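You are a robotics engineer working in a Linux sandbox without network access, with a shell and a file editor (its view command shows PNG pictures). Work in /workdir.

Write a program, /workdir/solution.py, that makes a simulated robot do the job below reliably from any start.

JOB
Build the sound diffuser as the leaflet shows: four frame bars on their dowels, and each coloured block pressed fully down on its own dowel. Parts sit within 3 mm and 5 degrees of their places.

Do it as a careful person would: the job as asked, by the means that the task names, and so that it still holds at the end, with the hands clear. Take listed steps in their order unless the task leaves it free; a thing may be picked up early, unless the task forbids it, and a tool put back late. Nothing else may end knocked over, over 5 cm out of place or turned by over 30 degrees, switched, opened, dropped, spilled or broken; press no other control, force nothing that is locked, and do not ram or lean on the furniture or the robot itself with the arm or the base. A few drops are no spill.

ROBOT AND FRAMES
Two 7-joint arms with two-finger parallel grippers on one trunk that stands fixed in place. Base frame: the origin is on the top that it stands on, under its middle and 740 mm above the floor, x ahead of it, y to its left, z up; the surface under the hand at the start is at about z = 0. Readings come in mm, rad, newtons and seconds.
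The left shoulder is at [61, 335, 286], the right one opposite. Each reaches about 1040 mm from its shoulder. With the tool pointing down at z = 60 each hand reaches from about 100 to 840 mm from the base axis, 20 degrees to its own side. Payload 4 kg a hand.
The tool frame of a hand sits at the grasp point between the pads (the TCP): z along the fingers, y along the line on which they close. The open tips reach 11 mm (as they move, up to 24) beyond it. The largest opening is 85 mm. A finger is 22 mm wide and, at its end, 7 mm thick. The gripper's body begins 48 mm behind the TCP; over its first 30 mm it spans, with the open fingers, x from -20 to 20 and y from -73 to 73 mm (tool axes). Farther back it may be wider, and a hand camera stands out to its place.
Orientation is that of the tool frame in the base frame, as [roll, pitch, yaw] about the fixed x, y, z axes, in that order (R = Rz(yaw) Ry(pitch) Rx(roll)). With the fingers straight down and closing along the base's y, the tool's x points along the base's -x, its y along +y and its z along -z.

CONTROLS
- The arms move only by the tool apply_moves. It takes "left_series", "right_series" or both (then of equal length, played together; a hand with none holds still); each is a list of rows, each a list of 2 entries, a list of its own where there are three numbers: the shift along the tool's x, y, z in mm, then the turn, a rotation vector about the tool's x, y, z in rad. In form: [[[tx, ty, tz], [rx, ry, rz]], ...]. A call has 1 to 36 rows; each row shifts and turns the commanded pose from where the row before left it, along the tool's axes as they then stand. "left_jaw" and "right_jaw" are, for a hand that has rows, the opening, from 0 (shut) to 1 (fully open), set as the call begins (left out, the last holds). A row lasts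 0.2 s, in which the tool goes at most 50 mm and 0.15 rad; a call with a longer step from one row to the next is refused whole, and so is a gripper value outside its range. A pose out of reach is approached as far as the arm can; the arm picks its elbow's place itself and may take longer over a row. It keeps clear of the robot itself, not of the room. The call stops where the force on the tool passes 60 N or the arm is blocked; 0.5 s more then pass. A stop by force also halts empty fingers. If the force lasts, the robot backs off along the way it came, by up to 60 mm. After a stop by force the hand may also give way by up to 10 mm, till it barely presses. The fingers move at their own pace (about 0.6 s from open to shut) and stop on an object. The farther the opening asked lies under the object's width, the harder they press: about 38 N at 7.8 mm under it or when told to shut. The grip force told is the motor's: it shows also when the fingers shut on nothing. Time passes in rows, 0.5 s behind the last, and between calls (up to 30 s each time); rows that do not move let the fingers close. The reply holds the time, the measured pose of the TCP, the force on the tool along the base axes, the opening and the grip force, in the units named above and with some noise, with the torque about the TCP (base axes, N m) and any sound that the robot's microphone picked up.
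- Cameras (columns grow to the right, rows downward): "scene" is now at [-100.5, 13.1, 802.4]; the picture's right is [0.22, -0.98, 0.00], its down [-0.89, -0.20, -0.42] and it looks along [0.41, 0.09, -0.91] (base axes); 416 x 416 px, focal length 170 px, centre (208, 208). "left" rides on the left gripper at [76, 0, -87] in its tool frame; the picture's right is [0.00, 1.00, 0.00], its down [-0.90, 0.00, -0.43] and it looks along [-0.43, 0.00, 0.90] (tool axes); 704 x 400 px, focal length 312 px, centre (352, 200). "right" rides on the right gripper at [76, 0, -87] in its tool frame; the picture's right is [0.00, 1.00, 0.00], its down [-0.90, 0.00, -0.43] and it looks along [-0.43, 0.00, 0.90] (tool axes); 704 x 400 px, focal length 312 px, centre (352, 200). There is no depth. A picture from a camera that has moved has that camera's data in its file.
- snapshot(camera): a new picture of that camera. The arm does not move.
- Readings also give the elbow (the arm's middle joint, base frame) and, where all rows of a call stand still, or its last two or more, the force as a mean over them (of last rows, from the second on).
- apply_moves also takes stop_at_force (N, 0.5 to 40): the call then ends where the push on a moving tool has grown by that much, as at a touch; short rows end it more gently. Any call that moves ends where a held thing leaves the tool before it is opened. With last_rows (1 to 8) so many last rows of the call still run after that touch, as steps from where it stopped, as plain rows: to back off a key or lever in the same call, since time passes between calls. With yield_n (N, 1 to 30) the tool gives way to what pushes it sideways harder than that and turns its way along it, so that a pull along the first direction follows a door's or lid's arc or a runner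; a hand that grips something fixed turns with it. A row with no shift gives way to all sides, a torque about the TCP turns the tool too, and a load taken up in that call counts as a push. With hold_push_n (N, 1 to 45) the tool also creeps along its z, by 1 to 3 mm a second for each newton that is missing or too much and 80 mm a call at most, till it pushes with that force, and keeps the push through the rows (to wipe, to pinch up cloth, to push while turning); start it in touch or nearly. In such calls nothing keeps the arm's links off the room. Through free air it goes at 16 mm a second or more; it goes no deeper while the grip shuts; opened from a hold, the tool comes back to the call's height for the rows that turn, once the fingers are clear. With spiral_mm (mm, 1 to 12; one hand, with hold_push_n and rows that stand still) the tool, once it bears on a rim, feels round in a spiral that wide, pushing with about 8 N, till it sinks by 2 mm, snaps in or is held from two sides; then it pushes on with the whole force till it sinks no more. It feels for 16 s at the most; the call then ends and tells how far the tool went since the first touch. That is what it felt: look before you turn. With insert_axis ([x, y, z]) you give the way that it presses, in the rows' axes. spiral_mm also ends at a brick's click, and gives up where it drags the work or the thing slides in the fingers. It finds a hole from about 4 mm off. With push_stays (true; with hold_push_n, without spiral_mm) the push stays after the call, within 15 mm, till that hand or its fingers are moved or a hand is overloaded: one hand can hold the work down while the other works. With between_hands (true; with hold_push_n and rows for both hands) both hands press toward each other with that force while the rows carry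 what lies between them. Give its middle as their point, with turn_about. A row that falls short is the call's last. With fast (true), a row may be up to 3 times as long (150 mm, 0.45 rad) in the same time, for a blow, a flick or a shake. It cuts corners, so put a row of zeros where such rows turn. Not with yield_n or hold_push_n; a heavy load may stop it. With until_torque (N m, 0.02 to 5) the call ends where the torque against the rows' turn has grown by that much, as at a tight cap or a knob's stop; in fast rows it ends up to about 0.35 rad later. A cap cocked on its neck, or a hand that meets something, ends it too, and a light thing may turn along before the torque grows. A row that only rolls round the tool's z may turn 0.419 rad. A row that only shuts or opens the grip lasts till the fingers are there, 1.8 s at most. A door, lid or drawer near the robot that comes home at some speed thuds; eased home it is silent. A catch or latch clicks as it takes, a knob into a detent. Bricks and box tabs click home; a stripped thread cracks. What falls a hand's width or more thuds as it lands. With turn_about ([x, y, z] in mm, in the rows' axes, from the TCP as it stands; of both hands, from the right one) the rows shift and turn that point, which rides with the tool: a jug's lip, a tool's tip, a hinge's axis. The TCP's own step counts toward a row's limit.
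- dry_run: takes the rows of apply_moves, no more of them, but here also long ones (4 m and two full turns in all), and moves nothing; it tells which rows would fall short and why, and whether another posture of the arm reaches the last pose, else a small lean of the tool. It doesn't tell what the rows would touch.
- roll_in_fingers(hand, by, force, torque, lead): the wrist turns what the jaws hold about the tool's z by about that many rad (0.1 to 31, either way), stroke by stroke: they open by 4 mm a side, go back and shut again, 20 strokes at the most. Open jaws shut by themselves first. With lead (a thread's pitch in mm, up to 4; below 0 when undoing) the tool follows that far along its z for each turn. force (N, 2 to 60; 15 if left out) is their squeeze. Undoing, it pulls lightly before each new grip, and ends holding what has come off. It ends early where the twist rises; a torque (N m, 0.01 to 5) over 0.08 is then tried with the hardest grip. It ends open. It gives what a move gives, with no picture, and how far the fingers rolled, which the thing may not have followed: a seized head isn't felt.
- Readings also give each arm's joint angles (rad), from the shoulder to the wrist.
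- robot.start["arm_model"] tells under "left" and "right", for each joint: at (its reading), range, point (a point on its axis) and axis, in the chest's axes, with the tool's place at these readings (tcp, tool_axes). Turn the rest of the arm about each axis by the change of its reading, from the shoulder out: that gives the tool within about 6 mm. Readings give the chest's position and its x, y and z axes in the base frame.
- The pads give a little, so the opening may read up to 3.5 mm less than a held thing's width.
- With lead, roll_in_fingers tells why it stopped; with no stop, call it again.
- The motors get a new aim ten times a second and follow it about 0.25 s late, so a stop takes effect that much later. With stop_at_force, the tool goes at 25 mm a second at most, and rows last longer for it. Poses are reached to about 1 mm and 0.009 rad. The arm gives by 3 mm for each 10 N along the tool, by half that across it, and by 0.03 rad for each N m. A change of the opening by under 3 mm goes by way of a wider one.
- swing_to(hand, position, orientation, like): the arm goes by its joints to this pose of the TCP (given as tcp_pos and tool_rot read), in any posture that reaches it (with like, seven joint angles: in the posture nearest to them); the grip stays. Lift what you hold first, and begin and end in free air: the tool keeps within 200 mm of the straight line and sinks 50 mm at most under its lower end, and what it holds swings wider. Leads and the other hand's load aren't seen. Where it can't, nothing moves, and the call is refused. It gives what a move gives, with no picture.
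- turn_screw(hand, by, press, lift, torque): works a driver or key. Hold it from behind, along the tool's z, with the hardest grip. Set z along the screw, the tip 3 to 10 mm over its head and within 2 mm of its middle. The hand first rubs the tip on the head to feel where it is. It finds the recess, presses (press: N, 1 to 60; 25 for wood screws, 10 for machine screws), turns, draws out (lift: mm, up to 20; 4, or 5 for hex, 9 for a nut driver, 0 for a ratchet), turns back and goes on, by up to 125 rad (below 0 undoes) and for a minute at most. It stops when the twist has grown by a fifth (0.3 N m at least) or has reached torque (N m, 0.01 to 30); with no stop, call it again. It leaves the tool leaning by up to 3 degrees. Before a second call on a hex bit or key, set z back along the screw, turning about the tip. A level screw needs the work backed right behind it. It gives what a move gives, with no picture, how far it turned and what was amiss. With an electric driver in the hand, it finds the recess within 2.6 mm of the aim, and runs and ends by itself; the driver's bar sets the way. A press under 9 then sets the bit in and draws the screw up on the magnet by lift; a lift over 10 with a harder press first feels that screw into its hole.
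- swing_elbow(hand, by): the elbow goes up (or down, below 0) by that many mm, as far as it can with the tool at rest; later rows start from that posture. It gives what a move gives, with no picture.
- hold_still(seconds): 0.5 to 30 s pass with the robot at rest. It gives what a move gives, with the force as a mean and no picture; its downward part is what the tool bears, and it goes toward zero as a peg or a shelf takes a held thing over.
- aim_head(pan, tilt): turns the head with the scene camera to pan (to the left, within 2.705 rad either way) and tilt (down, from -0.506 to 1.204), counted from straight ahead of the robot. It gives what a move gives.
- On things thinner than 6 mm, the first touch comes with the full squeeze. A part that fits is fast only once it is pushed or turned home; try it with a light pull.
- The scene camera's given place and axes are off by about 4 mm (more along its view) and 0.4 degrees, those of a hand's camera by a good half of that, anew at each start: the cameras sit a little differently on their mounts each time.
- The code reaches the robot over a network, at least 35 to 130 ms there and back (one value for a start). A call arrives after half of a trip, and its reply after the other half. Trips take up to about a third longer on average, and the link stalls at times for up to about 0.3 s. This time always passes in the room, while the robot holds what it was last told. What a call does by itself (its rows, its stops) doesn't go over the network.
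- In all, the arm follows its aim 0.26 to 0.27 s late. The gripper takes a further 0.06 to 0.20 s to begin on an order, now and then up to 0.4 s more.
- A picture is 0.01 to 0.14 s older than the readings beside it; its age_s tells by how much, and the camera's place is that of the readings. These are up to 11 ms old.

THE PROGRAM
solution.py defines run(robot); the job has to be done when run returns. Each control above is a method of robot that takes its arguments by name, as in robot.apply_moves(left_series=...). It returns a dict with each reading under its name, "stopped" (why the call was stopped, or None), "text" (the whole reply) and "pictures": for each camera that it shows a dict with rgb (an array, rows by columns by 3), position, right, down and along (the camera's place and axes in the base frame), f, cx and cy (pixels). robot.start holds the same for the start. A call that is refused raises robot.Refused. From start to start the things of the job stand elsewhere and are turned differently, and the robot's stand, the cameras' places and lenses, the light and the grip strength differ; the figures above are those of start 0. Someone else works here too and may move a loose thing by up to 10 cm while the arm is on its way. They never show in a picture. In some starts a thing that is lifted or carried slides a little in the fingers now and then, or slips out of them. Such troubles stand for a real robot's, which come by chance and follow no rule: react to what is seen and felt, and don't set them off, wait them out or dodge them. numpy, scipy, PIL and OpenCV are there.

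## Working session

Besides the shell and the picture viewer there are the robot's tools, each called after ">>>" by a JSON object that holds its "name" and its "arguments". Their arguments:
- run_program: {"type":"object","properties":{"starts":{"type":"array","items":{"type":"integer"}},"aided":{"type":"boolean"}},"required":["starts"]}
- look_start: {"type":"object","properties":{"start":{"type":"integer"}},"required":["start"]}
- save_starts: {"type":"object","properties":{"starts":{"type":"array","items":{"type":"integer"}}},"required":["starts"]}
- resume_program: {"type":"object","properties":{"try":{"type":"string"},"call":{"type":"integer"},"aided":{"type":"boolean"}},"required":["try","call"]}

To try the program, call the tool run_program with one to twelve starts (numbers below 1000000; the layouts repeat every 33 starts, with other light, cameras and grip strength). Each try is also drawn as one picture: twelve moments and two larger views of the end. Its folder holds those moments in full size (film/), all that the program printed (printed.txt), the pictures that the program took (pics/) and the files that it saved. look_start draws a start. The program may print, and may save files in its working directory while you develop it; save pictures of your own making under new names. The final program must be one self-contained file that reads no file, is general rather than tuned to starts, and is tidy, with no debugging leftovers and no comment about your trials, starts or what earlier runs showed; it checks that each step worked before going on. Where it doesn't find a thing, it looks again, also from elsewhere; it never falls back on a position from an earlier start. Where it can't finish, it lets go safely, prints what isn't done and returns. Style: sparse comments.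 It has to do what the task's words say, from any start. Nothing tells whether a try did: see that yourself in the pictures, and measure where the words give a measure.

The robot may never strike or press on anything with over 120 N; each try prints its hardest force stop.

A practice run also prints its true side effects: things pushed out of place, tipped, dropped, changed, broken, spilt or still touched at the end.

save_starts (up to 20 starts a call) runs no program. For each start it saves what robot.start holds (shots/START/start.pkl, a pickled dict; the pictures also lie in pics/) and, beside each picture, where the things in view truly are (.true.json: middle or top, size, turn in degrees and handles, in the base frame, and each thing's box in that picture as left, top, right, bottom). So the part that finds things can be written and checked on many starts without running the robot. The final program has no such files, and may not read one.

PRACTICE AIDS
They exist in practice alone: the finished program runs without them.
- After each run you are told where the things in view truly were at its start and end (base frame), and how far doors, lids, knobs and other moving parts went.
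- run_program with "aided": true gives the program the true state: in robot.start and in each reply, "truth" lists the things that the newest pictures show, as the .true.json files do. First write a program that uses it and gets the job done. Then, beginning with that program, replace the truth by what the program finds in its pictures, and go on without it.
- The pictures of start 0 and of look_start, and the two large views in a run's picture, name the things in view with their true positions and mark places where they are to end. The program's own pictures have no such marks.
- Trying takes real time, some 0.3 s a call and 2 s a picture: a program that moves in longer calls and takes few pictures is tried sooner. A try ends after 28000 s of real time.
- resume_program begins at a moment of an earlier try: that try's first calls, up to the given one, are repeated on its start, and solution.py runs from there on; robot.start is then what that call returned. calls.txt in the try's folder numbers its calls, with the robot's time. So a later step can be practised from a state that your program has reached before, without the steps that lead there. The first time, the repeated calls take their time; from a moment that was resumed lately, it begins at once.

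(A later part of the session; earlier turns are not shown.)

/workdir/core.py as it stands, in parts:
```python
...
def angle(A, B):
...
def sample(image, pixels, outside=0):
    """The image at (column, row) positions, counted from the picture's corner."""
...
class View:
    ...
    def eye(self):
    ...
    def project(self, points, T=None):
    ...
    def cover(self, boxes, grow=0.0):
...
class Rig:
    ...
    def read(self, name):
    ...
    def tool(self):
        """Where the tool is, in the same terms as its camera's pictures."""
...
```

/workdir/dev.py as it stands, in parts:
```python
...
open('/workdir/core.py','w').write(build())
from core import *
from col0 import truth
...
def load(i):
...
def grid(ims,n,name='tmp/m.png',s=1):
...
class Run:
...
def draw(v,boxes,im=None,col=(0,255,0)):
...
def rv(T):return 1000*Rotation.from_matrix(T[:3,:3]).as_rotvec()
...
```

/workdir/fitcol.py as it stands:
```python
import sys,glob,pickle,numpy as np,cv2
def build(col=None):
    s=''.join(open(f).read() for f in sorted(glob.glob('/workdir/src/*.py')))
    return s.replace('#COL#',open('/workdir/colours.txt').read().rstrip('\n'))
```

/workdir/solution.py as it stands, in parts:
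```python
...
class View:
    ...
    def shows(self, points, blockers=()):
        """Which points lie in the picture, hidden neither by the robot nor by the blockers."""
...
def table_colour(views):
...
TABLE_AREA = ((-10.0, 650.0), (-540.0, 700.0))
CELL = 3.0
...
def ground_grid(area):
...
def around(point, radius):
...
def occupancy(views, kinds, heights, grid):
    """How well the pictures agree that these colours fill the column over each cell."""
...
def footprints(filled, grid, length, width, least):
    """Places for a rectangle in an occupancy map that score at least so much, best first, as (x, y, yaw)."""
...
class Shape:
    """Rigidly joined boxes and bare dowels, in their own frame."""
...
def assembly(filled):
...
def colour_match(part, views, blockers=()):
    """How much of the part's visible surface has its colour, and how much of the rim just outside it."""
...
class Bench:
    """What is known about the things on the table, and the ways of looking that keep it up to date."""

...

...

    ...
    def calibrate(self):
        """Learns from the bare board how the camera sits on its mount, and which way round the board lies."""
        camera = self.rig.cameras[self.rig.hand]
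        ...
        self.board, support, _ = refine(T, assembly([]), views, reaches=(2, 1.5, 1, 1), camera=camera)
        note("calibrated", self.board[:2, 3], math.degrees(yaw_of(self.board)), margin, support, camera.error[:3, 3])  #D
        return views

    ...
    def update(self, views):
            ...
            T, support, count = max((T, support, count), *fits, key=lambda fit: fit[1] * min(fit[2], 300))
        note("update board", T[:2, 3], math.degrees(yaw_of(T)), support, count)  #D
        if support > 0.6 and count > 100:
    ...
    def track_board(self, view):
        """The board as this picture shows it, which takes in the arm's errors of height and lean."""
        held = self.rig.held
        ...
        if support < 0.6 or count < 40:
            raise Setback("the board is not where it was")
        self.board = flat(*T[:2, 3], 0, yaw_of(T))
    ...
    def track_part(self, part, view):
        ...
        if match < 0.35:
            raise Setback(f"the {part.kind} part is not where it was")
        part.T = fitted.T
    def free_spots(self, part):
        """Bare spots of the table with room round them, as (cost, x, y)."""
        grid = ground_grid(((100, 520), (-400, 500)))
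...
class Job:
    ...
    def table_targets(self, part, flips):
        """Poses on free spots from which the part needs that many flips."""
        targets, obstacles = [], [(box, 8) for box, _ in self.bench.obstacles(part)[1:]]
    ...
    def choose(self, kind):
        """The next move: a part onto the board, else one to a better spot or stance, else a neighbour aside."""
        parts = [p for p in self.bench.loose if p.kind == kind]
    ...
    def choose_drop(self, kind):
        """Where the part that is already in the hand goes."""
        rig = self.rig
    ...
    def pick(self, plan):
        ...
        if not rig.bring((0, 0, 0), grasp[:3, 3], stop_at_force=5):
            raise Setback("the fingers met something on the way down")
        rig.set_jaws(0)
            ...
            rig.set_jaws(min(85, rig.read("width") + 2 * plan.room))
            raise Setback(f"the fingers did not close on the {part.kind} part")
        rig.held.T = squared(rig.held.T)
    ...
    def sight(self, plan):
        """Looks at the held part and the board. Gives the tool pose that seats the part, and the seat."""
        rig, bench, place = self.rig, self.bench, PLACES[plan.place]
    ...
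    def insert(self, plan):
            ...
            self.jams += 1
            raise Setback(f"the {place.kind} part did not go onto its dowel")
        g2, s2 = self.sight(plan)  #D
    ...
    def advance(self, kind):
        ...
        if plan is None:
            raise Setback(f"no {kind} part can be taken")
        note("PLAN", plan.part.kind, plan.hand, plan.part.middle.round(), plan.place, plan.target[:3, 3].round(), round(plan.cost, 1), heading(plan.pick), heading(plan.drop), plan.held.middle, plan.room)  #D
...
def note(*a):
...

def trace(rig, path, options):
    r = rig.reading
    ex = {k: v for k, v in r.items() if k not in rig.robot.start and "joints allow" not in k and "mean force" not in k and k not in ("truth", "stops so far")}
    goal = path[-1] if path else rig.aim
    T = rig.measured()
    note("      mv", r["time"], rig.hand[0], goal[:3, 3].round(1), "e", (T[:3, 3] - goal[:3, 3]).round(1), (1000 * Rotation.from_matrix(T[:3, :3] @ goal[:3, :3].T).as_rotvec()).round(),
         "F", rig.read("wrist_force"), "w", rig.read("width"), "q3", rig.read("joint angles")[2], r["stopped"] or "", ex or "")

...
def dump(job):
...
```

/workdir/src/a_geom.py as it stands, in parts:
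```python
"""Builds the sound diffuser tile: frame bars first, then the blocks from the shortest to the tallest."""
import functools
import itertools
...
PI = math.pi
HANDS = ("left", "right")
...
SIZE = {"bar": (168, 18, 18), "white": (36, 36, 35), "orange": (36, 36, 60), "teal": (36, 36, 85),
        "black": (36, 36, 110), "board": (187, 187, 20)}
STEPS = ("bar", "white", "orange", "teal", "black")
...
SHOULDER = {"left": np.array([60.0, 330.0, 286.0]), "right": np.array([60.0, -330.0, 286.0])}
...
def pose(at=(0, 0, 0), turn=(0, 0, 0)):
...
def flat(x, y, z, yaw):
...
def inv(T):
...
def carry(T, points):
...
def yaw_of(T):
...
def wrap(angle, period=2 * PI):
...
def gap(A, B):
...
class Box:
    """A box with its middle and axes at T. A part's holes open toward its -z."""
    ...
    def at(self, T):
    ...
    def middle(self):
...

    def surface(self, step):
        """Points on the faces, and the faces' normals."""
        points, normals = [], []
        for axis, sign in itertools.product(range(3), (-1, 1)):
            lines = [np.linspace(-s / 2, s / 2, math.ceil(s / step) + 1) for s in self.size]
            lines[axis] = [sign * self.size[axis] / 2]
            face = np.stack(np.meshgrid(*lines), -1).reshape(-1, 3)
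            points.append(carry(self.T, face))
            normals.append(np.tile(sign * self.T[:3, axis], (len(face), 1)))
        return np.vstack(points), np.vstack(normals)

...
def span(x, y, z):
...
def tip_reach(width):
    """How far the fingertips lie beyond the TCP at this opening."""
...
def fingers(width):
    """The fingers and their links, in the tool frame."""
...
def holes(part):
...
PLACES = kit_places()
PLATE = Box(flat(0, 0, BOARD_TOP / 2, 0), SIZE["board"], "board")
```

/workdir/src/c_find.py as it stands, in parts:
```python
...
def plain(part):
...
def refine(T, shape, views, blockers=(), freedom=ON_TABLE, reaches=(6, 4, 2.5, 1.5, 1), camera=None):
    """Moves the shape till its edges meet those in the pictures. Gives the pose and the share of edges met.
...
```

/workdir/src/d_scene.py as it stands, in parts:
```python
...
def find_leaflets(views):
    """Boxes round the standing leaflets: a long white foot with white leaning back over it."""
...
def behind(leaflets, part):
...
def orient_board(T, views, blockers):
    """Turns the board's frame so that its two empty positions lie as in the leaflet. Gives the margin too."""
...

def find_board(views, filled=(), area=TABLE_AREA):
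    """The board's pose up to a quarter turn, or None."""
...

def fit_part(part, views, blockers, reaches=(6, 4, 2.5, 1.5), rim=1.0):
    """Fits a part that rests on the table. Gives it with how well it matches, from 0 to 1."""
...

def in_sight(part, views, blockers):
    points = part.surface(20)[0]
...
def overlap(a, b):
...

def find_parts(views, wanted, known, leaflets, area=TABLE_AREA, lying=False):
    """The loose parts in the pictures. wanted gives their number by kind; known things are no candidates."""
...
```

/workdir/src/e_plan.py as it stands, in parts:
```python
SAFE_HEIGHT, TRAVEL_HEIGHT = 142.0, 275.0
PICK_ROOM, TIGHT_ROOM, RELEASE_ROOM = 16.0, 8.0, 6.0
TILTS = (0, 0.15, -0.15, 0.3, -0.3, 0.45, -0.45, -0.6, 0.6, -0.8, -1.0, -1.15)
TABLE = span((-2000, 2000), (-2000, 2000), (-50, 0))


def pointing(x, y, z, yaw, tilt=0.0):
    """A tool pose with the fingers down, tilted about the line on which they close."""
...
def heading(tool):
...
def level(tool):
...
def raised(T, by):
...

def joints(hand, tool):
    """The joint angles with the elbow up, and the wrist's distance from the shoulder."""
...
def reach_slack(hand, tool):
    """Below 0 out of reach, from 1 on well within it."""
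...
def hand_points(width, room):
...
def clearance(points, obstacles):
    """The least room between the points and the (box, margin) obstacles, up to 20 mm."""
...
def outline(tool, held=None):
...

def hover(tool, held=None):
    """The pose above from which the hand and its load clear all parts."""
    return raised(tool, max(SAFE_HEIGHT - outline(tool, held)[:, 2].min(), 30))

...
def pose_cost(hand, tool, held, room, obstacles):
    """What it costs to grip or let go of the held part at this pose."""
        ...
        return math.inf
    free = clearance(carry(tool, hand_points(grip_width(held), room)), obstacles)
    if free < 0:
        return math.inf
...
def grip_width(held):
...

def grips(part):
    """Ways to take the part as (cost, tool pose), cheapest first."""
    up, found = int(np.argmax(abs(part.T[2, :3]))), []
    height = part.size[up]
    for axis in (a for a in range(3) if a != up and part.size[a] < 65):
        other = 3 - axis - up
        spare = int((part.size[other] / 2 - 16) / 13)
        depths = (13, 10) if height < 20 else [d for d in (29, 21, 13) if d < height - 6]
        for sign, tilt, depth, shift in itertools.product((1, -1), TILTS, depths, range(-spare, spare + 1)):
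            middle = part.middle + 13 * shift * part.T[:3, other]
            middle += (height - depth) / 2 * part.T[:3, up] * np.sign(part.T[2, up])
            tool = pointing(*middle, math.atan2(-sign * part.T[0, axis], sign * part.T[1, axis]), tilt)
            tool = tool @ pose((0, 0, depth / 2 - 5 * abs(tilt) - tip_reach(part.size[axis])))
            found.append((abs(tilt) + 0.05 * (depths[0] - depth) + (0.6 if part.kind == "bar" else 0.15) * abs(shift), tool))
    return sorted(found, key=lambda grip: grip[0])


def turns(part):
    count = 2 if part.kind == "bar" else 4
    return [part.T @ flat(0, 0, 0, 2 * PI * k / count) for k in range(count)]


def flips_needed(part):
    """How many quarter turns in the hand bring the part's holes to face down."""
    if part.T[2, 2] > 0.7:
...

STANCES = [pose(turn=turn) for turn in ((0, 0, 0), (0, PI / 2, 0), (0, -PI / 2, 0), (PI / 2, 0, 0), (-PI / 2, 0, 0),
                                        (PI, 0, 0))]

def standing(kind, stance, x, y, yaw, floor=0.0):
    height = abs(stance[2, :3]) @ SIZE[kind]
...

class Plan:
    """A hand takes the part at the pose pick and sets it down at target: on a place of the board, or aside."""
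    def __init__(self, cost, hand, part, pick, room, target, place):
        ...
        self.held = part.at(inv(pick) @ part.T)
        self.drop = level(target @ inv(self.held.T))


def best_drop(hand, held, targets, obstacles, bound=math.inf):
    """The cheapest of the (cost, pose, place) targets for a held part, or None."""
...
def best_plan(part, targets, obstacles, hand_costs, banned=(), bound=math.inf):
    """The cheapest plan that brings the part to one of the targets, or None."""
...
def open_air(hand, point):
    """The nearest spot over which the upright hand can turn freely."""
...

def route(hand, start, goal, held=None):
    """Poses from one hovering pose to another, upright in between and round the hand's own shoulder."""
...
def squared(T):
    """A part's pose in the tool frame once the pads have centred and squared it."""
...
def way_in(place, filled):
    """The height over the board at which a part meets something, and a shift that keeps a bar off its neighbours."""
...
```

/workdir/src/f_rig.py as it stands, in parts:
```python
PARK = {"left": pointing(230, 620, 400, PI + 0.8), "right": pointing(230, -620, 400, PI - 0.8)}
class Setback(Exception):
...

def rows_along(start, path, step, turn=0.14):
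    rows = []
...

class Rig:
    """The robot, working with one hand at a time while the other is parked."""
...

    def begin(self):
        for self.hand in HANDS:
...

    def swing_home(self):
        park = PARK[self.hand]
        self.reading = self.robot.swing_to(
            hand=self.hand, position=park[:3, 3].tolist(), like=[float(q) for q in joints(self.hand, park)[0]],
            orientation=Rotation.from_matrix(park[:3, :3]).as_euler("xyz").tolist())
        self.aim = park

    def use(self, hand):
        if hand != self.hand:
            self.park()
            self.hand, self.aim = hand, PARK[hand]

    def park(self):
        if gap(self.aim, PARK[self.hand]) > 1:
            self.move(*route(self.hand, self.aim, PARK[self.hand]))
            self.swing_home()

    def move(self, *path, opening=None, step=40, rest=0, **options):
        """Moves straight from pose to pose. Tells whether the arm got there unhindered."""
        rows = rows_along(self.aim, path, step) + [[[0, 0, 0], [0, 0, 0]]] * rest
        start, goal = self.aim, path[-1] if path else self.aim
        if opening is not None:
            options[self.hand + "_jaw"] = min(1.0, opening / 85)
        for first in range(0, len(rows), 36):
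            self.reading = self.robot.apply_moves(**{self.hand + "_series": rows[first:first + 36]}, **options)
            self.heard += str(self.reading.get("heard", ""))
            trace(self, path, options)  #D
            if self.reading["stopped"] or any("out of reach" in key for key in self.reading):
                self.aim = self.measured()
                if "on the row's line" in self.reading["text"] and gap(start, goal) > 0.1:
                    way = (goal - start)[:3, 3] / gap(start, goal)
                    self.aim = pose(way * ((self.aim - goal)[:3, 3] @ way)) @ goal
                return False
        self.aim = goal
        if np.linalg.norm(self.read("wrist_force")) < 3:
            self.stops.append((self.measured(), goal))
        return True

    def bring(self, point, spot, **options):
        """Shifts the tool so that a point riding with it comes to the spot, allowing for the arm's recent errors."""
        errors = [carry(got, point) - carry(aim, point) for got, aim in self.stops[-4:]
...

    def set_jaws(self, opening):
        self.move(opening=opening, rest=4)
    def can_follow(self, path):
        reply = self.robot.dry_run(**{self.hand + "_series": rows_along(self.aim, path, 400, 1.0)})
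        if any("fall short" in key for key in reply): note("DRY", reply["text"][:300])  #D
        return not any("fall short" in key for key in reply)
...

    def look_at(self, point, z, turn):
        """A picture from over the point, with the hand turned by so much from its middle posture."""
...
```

```bash
cd /workdir && cat > ed.py <<'E'
def sub(f,a,b):
    f='/workdir/src/'+f
    s=open(f).read();assert s.count(a)==1,(f,a,s.count(a));open(f,'w').write(s.replace(a,b))
def between(f,a,b,new):
    f='/workdir/src/'+f
    s=open(f).read();assert s.count(a)==1,(f,a,s.count(a));i=s.index(a);j=s.index(b,i+1) if b else len(s);open(f,'w').write(s[:i]+new+s[j:])
def add(f,t): open('/workdir/src/'+f,'a').write(t)
E
cp -r src tmp/src_014; python - <<'E'
from ed import *
sub('a_geom.py','''    def surface(self, step):
        """Points on the faces, and the faces' normals."""
        points, normals = [], []
        for axis, sign in itertools.product(range(3), (-1, 1)):
            lines = [np.linspace(-s / 2, s / 2, math.ceil(s / step) + 1) for s in self.size]
            lines[axis] = [sign * self.size[axis] / 2]
            face = np.stack(np.meshgrid(*lines), -1).reshape(-1, 3)
            points.append(carry(self.T, face))
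            normals.append(np.tile(sign * self.T[:3, axis], (len(face), 1)))
''','''    def surface(self, step, centred=False):
        """The corners or the centres of a grid's cells on the faces, and normals as long as each point's area."""
        points, normals = [], []
        for axis, sign in itertools.product(range(3), (-1, 1)):
            lines = [np.linspace(-s / 2, s / 2, math.ceil(s / step) + 1) for s in self.size]
            lines = [(line[1:] + line[:-1]) / 2 if centred else line for line in lines]
            lines[axis] = [sign * self.size[axis] / 2]
            face = np.stack(np.meshgrid(*lines), -1).reshape(-1, 3)
            area = self.size.prod() / self.size[axis] / len(face)
            points.append(carry(self.T, face))
            normals.append(np.tile(sign * area * self.T[:3, axis], (len(face), 1)))
''')
add('c_find.py','''

def unexplained(view, kind, known):
    """Above 0 where the picture has this colour and no known thing accounts for it, below 0 where it lacks it."""
    odds = view.odds[kind] - 0.5
    hidden = view.cover([box for box in known if box.kind in STEPS]) * (odds < 0)
    return odds * view.clear * (1 - 0.6 * hidden) * (1 - view.cover([box for box in known if box.kind == kind], 2))


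def coverage(part, poses, view, image, step):
    """For each pose, the sum of the image over the part's silhouette."""
    points, normals = part.at(np.eye(4)).surface(step, centred=True)
    local = inv(view.T) @ np.asarray(poses)
    turn = local[:, :3, :3].transpose(0, 2, 1)
    q = points @ turn + local[:, None, :3, 3]
    area = np.maximum(-(q * (normals @ turn)).sum(-1), 0) / np.maximum(q[..., 2], 20) ** 3
    return (area * sample(image, view.project(q, np.eye(4)))).sum(1)
''')
add('d_scene.py','''

def fit_held(held, view, known):
    """How the part sits in the fingers, where it may have slid or turned. Gives how well it matches too."""
    image, closing = unexplained(view, held.kind, known), abs(held.T[1, :3]) > 0.7
    image = cv2.GaussianBlur(image, (0, 0), 2)
    shifts = np.array(list(itertools.product(np.arange(-12, 13, 2.0), np.arange(-26, 31, 2.0), np.arange(-8, 9) * 0.06)))
    poses = np.array([view.tool @ pose((0, 0, 12), (0, tilt, 0)) @ pose((0, 0, -12)) @ held.T for tilt in shifts[:17, 2]])
    poses = np.tile(poses, (len(shifts) // 17, 1, 1))
    poses[:, :3, 3] += shifts[:, :2] @ view.tool[:3, ::2].T
    covered = coverage(held, poses, view, image, 6)
    full = max(covered.max(), 1e-6)

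    def fit(guess, give, swing):
        freedom = (*np.where(closing, 1, give), *np.where(closing, swing, 0.008))
        T, support, _ = refine(guess, plain(held), [view], known, freedom, (3, 2, 1.3, 0.9, 0.6))
        return support, coverage(held, [T], view, image, 6)[0] / full, inv(view.tool) @ T

    fits = [fit(view.tool @ held.T, 0.7, 0.002)]
    for allowed, swing in ((shifts[:, 2] == 0, 0.002), (True, 0.1)):
        left = np.where(allowed, covered, -np.inf)
        for _ in range(4):
            fits.append(fit(poses[left.argmax()], 5, swing))
            left[(abs(shifts - shifts[left.argmax()]) < (3, 5, 0.1)).all(1)] = -np.inf
    return fits
''')
E
cat > t9.py <<'E'
from dev import *
import re
rng=np.random.default_rng(int(sys.argv[2]) if len(sys.argv)>2 else 0);out=[]
for d in sorted(glob.glob('runs/'+sys.argv[1])):
    R=Run(d[5:]);L=[l for l in open(d+'/log.txt') if 'mv' not in l]
    for a,b in zip(L,L[1:]):
        if not b.startswith('  held'):continue
        i=int(a.split()[1])
        slip='SLIP' in b
        if not slip and rng.random()>.2:continue
        v=R[i];t=time.time();F=fit_held(v.held,v,v.built+v.loose)
        out.append((d,i,v.held.kind,slip,[(s,c,holes(v.held.at(T)).mean(0)-holes(v.held).mean(0),rv(T@inv(v.held.T))[1]*.0573,T) for s,c,T in F],time.time()-t))
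pickle.dump(out,open('tmp/h.pkl','wb'))
for k in STEPS:
    X=np.array([[o[4][0][0],o[4][0][1],max(f[0]+f[1] for f in o[4][1:5])-sum(o[4][0][:2]),max(f[0]+f[1] for f in o[4][5:])-sum(o[4][0][:2])] for o in out if o[2]==k and not o[3]]);print(k,len(X),X.min(0),np.median(X,0),X.max(0))
for o in out:
    if o[3]:
        print(o[0][9:],o[1],o[2],end=' ')
        for g in (o[4][:1],o[4][1:5],o[4][5:]):
            f=max(g,key=lambda f:f[0]+f[1]);print('| %.2f %.2f'%f[:2],f[2][::2].round(1),round(f[3],1),end=' ')
        print()
print(np.mean([o[5] for o in out]))
E
python t9.py '01[34]*'
```

```text
bar 28 [ 0.84  0.65 -0.18 -0.17] [0.95 0.85 0.01 0.01] [1.   1.   0.17 0.1 ]
white 14 [ 0.83 -0.35 -0.   -0.09] [0.99 0.94 0.   0.01] [1.   0.98 0.09 1.22]
orange 17 [ 0.93  0.16 -0.01 -0.47] [1.   0.92 0.   0.  ] [1.   0.98 0.28 0.53]
teal 13 [ 0.78  0.67 -0.16 -0.29] [1.   0.94 0.   0.  ] [1.   0.98 0.15 0.32]
black 11 [ 0.97  0.29 -0.04 -0.13] [1.   0.95 0.   0.  ] [1.   0.98 0.03 0.66]
start0 65 orange | 0.77 0.43 [0.8 0.7] 0.0 | 0.60 0.78 [ 0.  22.1] -0.0 | 0.60 0.99 [-16.6  23.4] -28.5 
start1 36 white | 0.79 0.94 [ 0.1 -0.1] -0.0 | 0.82 1.03 [ 13.6 -29.1] 0.0 | 0.96 0.94 [ 4.5 -2.1] 19.6 
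start1 41 white | 0.64 0.92 [-0.8  0. ] 0.0 | 0.79 0.91 [-1.7  1.7] 0.0 | 0.87 0.95 [ -2.  -14.2] -27.2 
start1 46 white | 0.68 0.77 [-0.4 -0.2] -0.0 | 0.68 0.91 [  9.9 -29.7] 0.0 | 0.84 0.96 [  7.3 -28.6] -12.7 
start6 71 orange | 0.75 0.93 [-0.4 -0.3] 0.0 | 0.84 0.96 [ 0.7 -0.2] -0.0 | 1.00 0.95 [-1.4  0.1] -2.9 
start8 81 teal | 0.58 0.52 [ 0.  -0.7] 0.0 | 0.76 1.00 [ 4.4 24.6] -0.0 | 0.96 1.01 [ 1.2 24.8] -2.6 
start8 82 teal | 0.71 0.63 [-0.2 -0.1] -0.0 | 0.60 0.88 [ 6.2 23.9] -0.0 | 0.96 0.99 [-8.6 27.5] -12.9 
start8 98 teal | 0.23 0.83 [1.7 0.4] -0.0 | 0.56 0.88 [ 6.5 -2.9] 0.0 | 0.58 0.97 [19.4 -6.8] 14.9 
start8 106 teal | 0.60 0.76 [0.5 0.7] 0.0 | 0.82 0.89 [  2.7 -19. ] 0.0 | 0.73 0.98 [ 21.1 -19.5] 24.2 
start8 107 teal | 0.64 0.54 [0.  0.1] 0.0 | 0.41 0.69 [  9.7 -26. ] 0.0 | 0.64 1.00 [39.7 -7.1] 35.4 
start9 48 white | 0.42 0.70 [ 0.1 -0.6] 0.0 | 0.81 0.96 [3.5 6.6] 0.0 | 0.98 0.99 [0.9 7.5] -6.0 
start9 68 orange | 0.54 0.38 [-0.3  0. ] -0.0 | 0.92 0.99 [-0.8 22.5] -0.1 | 1.00 0.99 [-1.5 22.2] -1.1 
start9 69 orange | 0.73 0.44 [-0.3  0.1] -0.1 | 0.70 0.84 [11.5  6.3] -0.0 | 0.95 0.98 [15.7 31.8] 27.0 
start9 70 orange | 0.59 0.23 [ 0.2 -2.2] -0.0 | 0.89 0.70 [14.2  7.1] 0.0 | 0.97 0.98 [13.2 37.8] 27.5 
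start9 75 orange | 0.60 -0.01 [-2.7 -1.1] 0.0 | 0.59 0.73 [ 3.9 16.7] -0.0 | 0.82 1.00 [20.1 34.8] 35.3 
start9 76 orange | 0.20 0.61 [-0.1 -0.2] 0.0 | 0.14 0.80 [ 11.4 -14.3] 0.0 | 0.74 0.99 [  5.  -36.5] -28.3 
0.26516430064885305
```

```bash
cd /workdir && cat > t7.py <<'E'
from dev import *
out=pickle.load(open('tmp/h.pkl','rb'));ims=[];ms=[]
S=sorted([o for o in out if not o[3]],key=lambda o:o[4][0][1])[:5]+[o for o in out if o[3]][:2]
for o in S:
    v=Run(o[0][5:])[o[1]];print(o[0],o[1],o[4][0][:2])
    f=max(o[4],key=lambda f:f[0]+f[1])
    ims.append(draw(v,[v.held.at(v.tool@f[4])],draw(v,v.load,col=(255,0,0)))[60:,232:472])
    ms.append(np.dstack([np.uint8(127+250*unexplained(v,o[2],v.built+v.loose))]*3)[60:,232:472])
grid(ims+ms,7,s=.85)
E
python t7.py
```

```text
runs/013_start12 38 (0.96, np.float64(-0.3530205138553476))
runs/013_start0 77 (1.0, np.float64(0.15686534726395762))
runs/013_start12 64 (0.9642857142857143, np.float64(0.19722756099291755))
runs/014_start2 108 (1.0, np.float64(0.2906195161991062))
runs/013_start1 23 (0.8993860271669203, np.float64(0.6489258000989132))
runs/013_start0 65 (0.7740856286883354, np.float64(0.43035326755729797))
runs/013_start1 36 (0.7930879622697831, np.float64(0.9426015935431059))
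```

View /workdir/tmp/m.png

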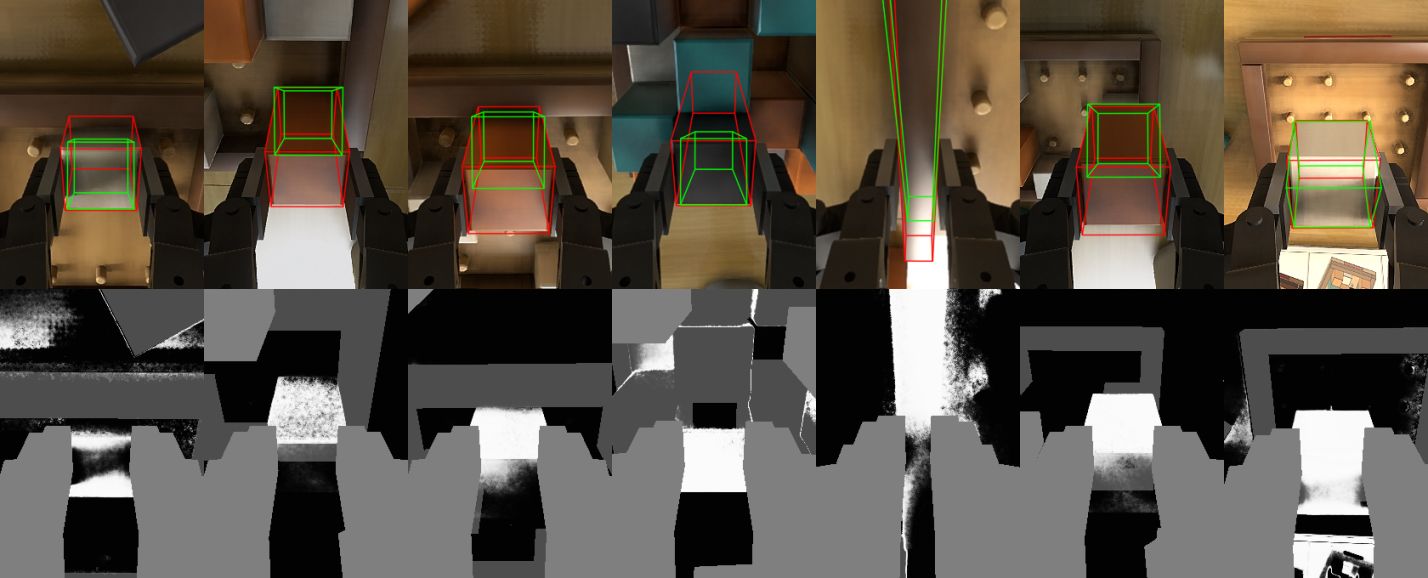

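```bash
cd /workdir && python - <<'E'
from ed import *
between('d_scene.py','def fit_held(',None,'''def fit_held(held, view, known):
    """How the part sits in the fingers, where it may have slid or turned, and the share of its edges met."""
    image, closing = unexplained(view, held.kind, known), abs(held.T[1, :3]) > 0.7
    image = np.maximum(image, -0.15)

    def fit(slide, tilt, give, swing):
        guess = view.tool @ pose((0, 0, 12), (0, tilt, 0)) @ pose((0, 0, slide - 12)) @ held.T
        freedom = (*np.where(closing, 1, give), *np.where(closing, swing, 0.008))
        T, support, count = refine(guess, plain(held), [view], known, freedom, (3, 2, 1.3, 0.9, 0.6))
        return inv(view.tool) @ T, support, count, coverage(held, [T], view, image, 6)[0], give > 1, swing > 0.01

    fits = [fit(0, 0, 0.7, 0.002)]
    slides = np.arange(-24, 29, 4)
    fits += [fit(slide, 0, 5, 0.002) for slide in slides]
    fits += [fit(slide, tilt, 5, 0.1) for slide in slides for tilt in (0, 0.14, -0.14, 0.3, -0.3)]
    return fits
''')
E
cat > t9.py <<'E'
from dev import *
from multiprocessing import Pool
TRUE={('013_start0',65):(0,4.6,0),('014_start8',81):(1.2,24.8,-2.6),('014_start9',48):(.9,7.5,-6),('014_start9',68):(-1.5,22.2,-1.1)}
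def job(d):
    rng=np.random.default_rng(len(d)+int(d[-1]));out=[]
    R=Run(d[5:]);L=[l for l in open(d+'/log.txt') if 'mv' not in l];bad=False
    for a,b,c in zip(L,L[1:],L[3:]):
        if b.startswith('PLAN') and not b.endswith(' 0\n'):bad=False
        if not b.startswith('  held') or bad:continue
        i=int(a.split()[1]);key=(d[5:],i)
        if key in TRUE:bad=True
        elif 'RESID' in c or ('SLIP' not in b and rng.random()>.5):continue
        v=R[i];true=v.held
        if key in TRUE:
            x,z,t=TRUE[key];T=pose(turn=(0,np.radians(t),0))@v.held.T;T[:3,3]+=holes(v.held).mean(0)+(x,0,z)-holes(v.held.at(T)).mean(0);true=v.held.at(T);pri=[v.held]
        else:
            pri=[v.held,v.held.at(pose((0,0,12),(0,rng.choice([0,1])*rng.uniform(-.15,.15),0))@pose((0,0,-12-rng.uniform(3,9 if true.kind=='bar' else 22)))@v.held.T)]
        for k,p in enumerate(pri):
            t=time.time();out.append((key,k+2*(key in TRUE),p,true,fit_held(p,v,v.built+v.loose),time.time()-t))
    return out
out=sum(Pool(2).map(job,sorted(glob.glob('runs/01[34]*'))),[])
pickle.dump(out,open('tmp/h.pkl','wb'));print(len(out),np.mean([o[5] for o in out]))
E
OMP_NUM_THREADS=1 python t9.py
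cat > t10.py <<'E'
from dev import *
out=pickle.load(open('tmp/h.pkl','rb'));P=[]
for key,mode,p,true,F,_ in out:
    s,n,c,moved,swung=np.array([f[1:] for f in F],float).T
    tilt=np.array([angle(f[0],p.T) for f in F]);d=np.array([carry(f[0]@inv(p.T),(0,0,12))-(0,0,12) for f in F])
    e=np.array([holes(p.at(f[0])).mean(0)-holes(true).mean(0) for f in F]);e=np.column_stack([e,[np.degrees(angle(f[0],true.T)) for f in F]])
    P.append((key,mode,p.kind,s,n/n.max(),c/max(c.max(),1e-9),moved,swung,tilt,abs(d[:,0]),np.maximum(-d[:,2],0),e))
def ev(w,show=False):
    bad=0
    for key,mode,k,s,n,c,moved,swung,tilt,dx,up,e in P:
        sc=(s-w[0])*(w[1]+(1-w[1])*n)+w[2]*c-w[3]*moved-w[4]*swung-w[5]*tilt-w[6]*dx-w[7]*up;i=sc.argmax()
        b=np.hypot(*e[i,:2])>2.5 or abs(e[i,2])>4 or e[i,3]>(3 if mode==0 else 5)
        bad+=b*(1,1,3)[mode]*(1+2*(mode==0))
        if b and show:print(key,mode,k,e[i].round(1),s[i].round(2))
    return bad
w=np.array([.4,.5,.2,.08,.05,.3,.01,.003]);best=ev(w);print(best)
rng=np.random.default_rng(0)
for it in range(500):
    w2=w*np.exp(rng.normal(0,.25,8)*(rng.random(8)<.4));w2[1]=min(w2[1],1);b=ev(w2)
    if b<best:w,best=w2,b
print(w.round(4).tolist(),best);ev(w,True)
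E
python t10.py
```

```text
288 0.3920051289929284
28
[0.4382, 0.5601, 0.2774, 0.1104, 0.011, 0.1375, 0.0101, 0.002] 15
('013_start1', 32) 1 bar [-0.7 -0.2 -4.2  3.8] 0.9
('013_start12', 27) 1 bar [-1.2  0.1 -4.6  6.5] 1.0
('014_start8', 81) 2 teal [-0.1  2.6  0.2  1.3] 0.96
('014_start8', 98) 0 teal [  4.5  -0.2 -22.9   3. ] 1.0
('014_start8', 98) 1 teal [  4.5  -0.2 -22.9   3. ] 1.0
('014_start8', 106) 0 teal [  3.1   0.  -17.6   2.2] 1.0
('014_start8', 106) 1 teal [  3.    0.  -18.    1.5] 1.0
('014_start8', 107) 1 teal [ 7.   0.5 -7.7  0.6] 0.84
('014_start9', 43) 1 bar [ -2.7  -1.1 -12.2   7.7] 0.97
```

```bash
cd /workdir && python - <<'E'
from ed import *
# ---------- scene
between('d_scene.py','def fit_part(','def in_sight(','''def rests(part):
    """Whether the part lies or stands flat on the table."""
    return abs(part.T[2, :3]).max() > 0.99999 and abs(part.bottom) < 0.2


def fit_part(part, views, blockers, reaches=(6, 4, 2.5, 1.5), rim=1.0):
    """Fits a loose part to the pictures. Gives it with how well it matches, from 0 to 1."""
    upward = abs(part.T[2, :3]) > 0.7
    freedom = (*np.where(upward, 0, 20), *np.where(upward, 0.5, 0))
    if not rests(part):
        freedom = np.multiply((1, 1, 1, 0.015, 0.015, 0.015), len(views))
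    T, support, _ = refine(part.T, plain(part), views, blockers, freedom, reaches)
    inside, outside = colour_match(part.at(T), views, blockers)
    return part.at(T), support * max(0.0, inside - rim * outside)


''')
between('d_scene.py','def find_parts(',None,'''def on_table(views, kind, stance, grid):
    """Where a part may rest on the table in this stance, the likeliest first."""
    length, width, height = abs(stance[:3, :3] @ SIZE[kind]).round()
    filled = occupancy(views, [kind], (2, height / 2, height - 2), grid)
    for x, y, yaw in footprints(filled, grid, length, width, 0.15):
        yield standing(kind, stance, x, y, yaw)


def tumbled(views, kind, known, near):
    """Where a part may lean on other things or lie on them, round the given boxes."""
    images = [cv2.GaussianBlur(unexplained(view, kind, known), (0, 0), 1.5) for view in views]
    grid = ground_grid(TABLE_AREA)[::2, ::2]
    cells = np.array([grid + (0, 0, z) for z in (15, 35, 60, 90, 125)])
    votes = sum(sample(image, view.project(cells)) for view, image in zip(views, images))
    votes = ndimage.gaussian_filter(votes, (0, 1.2, 1.2))
    votes *= np.min([box.distance(cells[0]) for box in near], 0) < 70
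    part, rng = Box(np.eye(4), SIZE[kind], kind), np.random.default_rng(0)
    while votes.max() > 0.3:
        seed = cells[np.unravel_index(votes.argmax(), votes.shape)]
        votes[np.linalg.norm(cells - seed, axis=-1) < 55] = 0
        sights = sorted((np.linalg.norm(view.eye - seed), i) for i, view in enumerate(views) if view.shows(seed[None]))
        solid = [TABLE] + [box for box in known if box.distance(seed) < part.size.max()]
        poses = np.array([pose(seed)] * 20)
        for spread, swing in ((12, 2), (12, 0.6), (9, 0.4), (7, 0.25), (5, 0.15), (3, 0.1), (2, 0.06), (1.5, 0.03)):
            trials = np.repeat(poses, 20, 0)
            trials[:, :3, :3] = trials[:, :3, :3] @ Rotation.from_rotvec(rng.normal(0, swing, (400, 3))).as_matrix()
            trials[:, :3, 3] += rng.normal(0, spread, (400, 3))
            trials = np.vstack([poses, trials])
            points = part.surface(30)[0] @ trials[:, :3, :3].transpose(0, 2, 1) + trials[:, None, :3, 3]
            score = 15 * len(sights[:6]) * np.min([box.distance(points).min(1) for box in solid], 0).clip(max=0)
            for distance, i in sights[:6]:
                score += distance ** 2 * coverage(part, trials, views[i], images[i], 10)
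            poses = trials[np.argsort(-score)[:20]]
        yield part.at(poses[0])


def find_parts(views, wanted, known, leaflets, near=()):
    """The loose parts in the pictures. wanted gives their number by kind; known things are no candidates.

    With near, the boxes round which a part may have fallen, they are sought in any pose, else only upright.
    """
    grid, candidates = ground_grid(TABLE_AREA), []
    for kind, count in wanted.items():
        searches = [(on_table(views, kind, STANCES[0], grid), count + 7)]
        if near and kind not in ("bar", "white"):
            searches.append((on_table(views, kind, STANCES[1], grid), count + 7))
        if near:
            searches.append((itertools.islice(tumbled(views, kind, known, near), count + 4), count + 2))
        for parts, limit in searches:
            free = (p for p in parts if not behind(leaflets, p) and not any(overlap(p, box) for box in known))
            candidates += [fit_part(part, views, known) for part in itertools.islice(free, limit)]
    found = []
    for part, match in sorted(candidates, key=lambda c: -c[1] - 0.12 * rests(c[0])):
        if match > 0.1 and sum(p.kind == part.kind for p in found) < wanted[part.kind]:
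            if not any(overlap(part, box) for box in found):
                part, match = fit_part(part, views, [*known, *found], (4, 2.5, 1.5))
                part.match = match  #D
                if match > 0.27:
                    found.append(part)
    return found


def sides(part):
    """The poses that look the same but for where the holes are."""
    return [part.at(part.T @ stance) for stance in STANCES if abs(abs(stance[:3, :3]) @ part.size - part.size).max() < 2]


def hole_sight(part, view, blockers):
    """How large each of the part's holes would appear."""
    ray = view.eye - holes(part)
    distance = np.linalg.norm(ray, axis=1)
    facing = -ray @ part.T[:3, 2] / distance
    return view.shows(holes(part), blockers) * (facing > 0.3) * facing * (300 / distance) ** 2


def hole_mark(part, views, blockers):
    """How much darker than the face round them the part's holes appear, and how well they were seen."""
    spokes = np.array([(math.cos(a), math.sin(a), 0) for a in np.arange(12) * PI / 6]) @ part.T[:3, :3].T
    marks, weights = [], []
    for view in views:
        for hole, weight in zip(holes(part), hole_sight(part, view, blockers)):
            disc, ring = (sample(view.image, view.project(hole + r * spokes)).sum(-1) for r in (2.2, 7))
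            marks.append(1 - disc.mean() / (np.median(ring) + 1))
            weights.append(weight)
    return np.average([0.1, *marks], weights=[0.15, *weights]), sum(weights)


def fit_held(held, view, known):
    """How the part sits in the fingers, where it may have slid or turned, and the share of its edges met."""
    image, closing = np.maximum(unexplained(view, held.kind, known), -0.15), abs(held.T[1, :3]) > 0.7
    guesses = [(0, 0, 0.7, 0.002)] + [(slide, tilt, 5, swing) for slide in range(-24, 29, 4) for tilt, swing in
                                      ((0, 0.002), (0, 0.1), (0.14, 0.1), (-0.14, 0.1), (0.3, 0.1), (-0.3, 0.1))]
    poses, measures = [], []
    for slide, tilt, give, swing in guesses:
        guess = view.tool @ pose((0, 0, 12), (0, tilt, 0)) @ pose((0, 0, slide - 12)) @ held.T
        freedom = (*np.where(closing, 1, give), *np.where(closing, swing, 0.008))
        T, support, count = refine(guess, plain(held), [view], known, freedom, (3, 2, 1.3, 0.9, 0.6))
        poses.append(inv(view.tool) @ T)
        shift = carry(poses[-1] @ inv(held.T), (0, 0, 12)) - (0, 0, 12)
        doubt = (0.11 * (give > 1) + 0.2 * swing + 0.15 * angle(poses[-1], held.T)
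                 + 0.01 * abs(shift[0]) + 0.002 * max(0, -shift[2]))
        measures.append((support, count, coverage(held, [T], view, image, 6)[0], doubt))
    support, count, covered, doubt = np.transpose(measures)
    edges = (support - 0.44) * (0.55 + 0.45 * count / max(count.max(), 1))
    best = np.argmax(edges + 0.27 * covered / max(covered.max(), 1e-6) - doubt)
    note("  held", holes(held.at(poses[best])).mean(0) - holes(held).mean(0), Rotation.from_matrix((poses[best] @ inv(held.T))[:3, :3]).as_rotvec(degrees=True), support[0], support[best], "SLIP" * int(best > 0))  #D
    return held.at(poses[best]), support[best]
''')
s=open('src/e_plan.py').read()
i,j=s.index('STANCES = '),s.index('class Plan:')
blk=s[i:j].replace(', floor=0.0','').replace('floor + ','')
open('src/e_plan.py','w').write((s[:i]+s[j:]).replace('TABLE = span((-2000, 2000), (-2000, 2000), (-50, 0))\n',''))
add('a_geom.py','TABLE = span((-2000, 2000), (-2000, 2000), (-200, 0))\n'+blk.rstrip()+'\n')
sub('d_scene.py','def find_board(views, filled=(), area=TABLE_AREA):','def find_board(views, filled=(), area=TABLE_AREA):')
# ---------- plan
sub('e_plan.py','def joints(hand','''def backed_off(tool, by):
    """The pose from which the open fingers slide down round a part."""
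    up = (0, 0, 1) - tool[2, 1] * tool[:3, 1]
    return pose(by * up / np.linalg.norm(up)) @ tool


def joints(hand''')
sub('e_plan.py','min(), 30))','min(), 50))')
sub('e_plan.py','''    free = clearance(carry(tool, hand_points(grip_width(held), room)), obstacles)
''','''    way = [tool] + [backed_off(tool, by) for by in (20, 45) if abs(tool[2, 1]) > 0.03]
    free = min(clearance(carry(T, hand_points(grip_width(held), room)), obstacles) for T in way)
''')
between('e_plan.py','def grips(','def turns(','''def grips(part):
    """Ways to take the part as (cost, tool pose), cheapest first."""
    up, found = int(np.argmax(abs(part.T[2, :3]))), []
    height, down = part.size[up], -part.T[:3, up] * np.sign(part.T[2, up])
    for axis in (a for a in range(3) if a != up and part.size[a] < 65):
        other = 3 - axis - up
        spare = int((part.size[other] / 2 - 16) / 13)
        depths = (13, 10) if height < 20 else [d for d in (29, 21, 13) if d < height - 6]
        for sign, tilt, depth, shift in itertools.product((1, -1), TILTS, depths, range(-spare, spare + 1)):
            tool = pose(part.middle + 13 * shift * part.T[:3, other] - (height - depth) / 2 * down)
            tool[:3, :3] = np.column_stack([np.cross(sign * part.T[:3, axis], down), sign * part.T[:3, axis], down])
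            tool = tool @ pose(turn=(0, tilt, 0)) @ pose((0, 0, depth / 2 - 5 * abs(tilt) - tip_reach(part.size[axis])))
            cost = abs(tilt) + 0.05 * (depths[0] - depth) + (0.6 if part.kind == "bar" else 0.15) * abs(shift)
            found.append((cost + 3 * abs(tool[2, 1]), tool))
    return sorted(found, key=lambda grip: grip[0])


def grip_depth(held):
    """How far the part reaches in between the fingers."""
    points = held.surface(4)[0]
    return tip_reach(grip_width(held)) - points[abs(points[:, 0]) < 11, 2].min(initial=99)


''')
sub('e_plan.py','def route(hand','''def overlook(hand, point, z, turn):
    """A pose for a look from over the point, with the hand turned by so much from its middle posture."""
    spot, shoulder = open_air(hand, point), SHOULDER[hand]
    swing = math.atan2(spot[1] - shoulder[1], spot[0] - shoulder[0])
    return pointing(*spot, z, swing + PI - turn * np.sign(shoulder[1]))


def route(hand''')
sub('e_plan.py','''        self.drop = level(target @ inv(self.held.T))
''','''        self.drop = level(target @ inv(self.held.T))
        self.on_dowel = place is not None and on_dowel(part, target)
''')
sub('e_plan.py','class Plan:','''def on_dowel(part, target):
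    """Whether the part needs nothing but a push to get to this pose on the board."""
    off = part.middle - target[:3, 3]
    return math.hypot(*off[:2]) < 3 and abs(off[2]) < 7 and angle(part.T, target) < 0.07


class Plan:''')
# ---------- rig
between('f_rig.py','def rows_along(','class Rig:','''def steps_along(start, path, step, turn=0.14):
    """The start and the poses after it at which the rows of a move end."""
    poses = [start]
    for goal in path:
        start = poses[-1]
        shift, spin = carry(inv(start), goal[:3, 3]), Rotation.from_matrix((inv(start) @ goal)[:3, :3]).as_rotvec()
        count = math.ceil(max(np.linalg.norm(shift) / step, np.linalg.norm(spin) / turn) - 1e-4)
        poses += [start @ pose(shift * i / count, spin * i / count) for i in range(1, count + 1)]
    return poses


def rows_between(poses):
    changes = [inv(a) @ b for a, b in zip(poses, poses[1:])]
    return [[T[:3, 3].tolist(), Rotation.from_matrix(T[:3, :3]).as_rotvec().tolist()] for T in changes]


''')
between('f_rig.py','    def swing_home(','    def set_jaws(','''    def swing_home(self):
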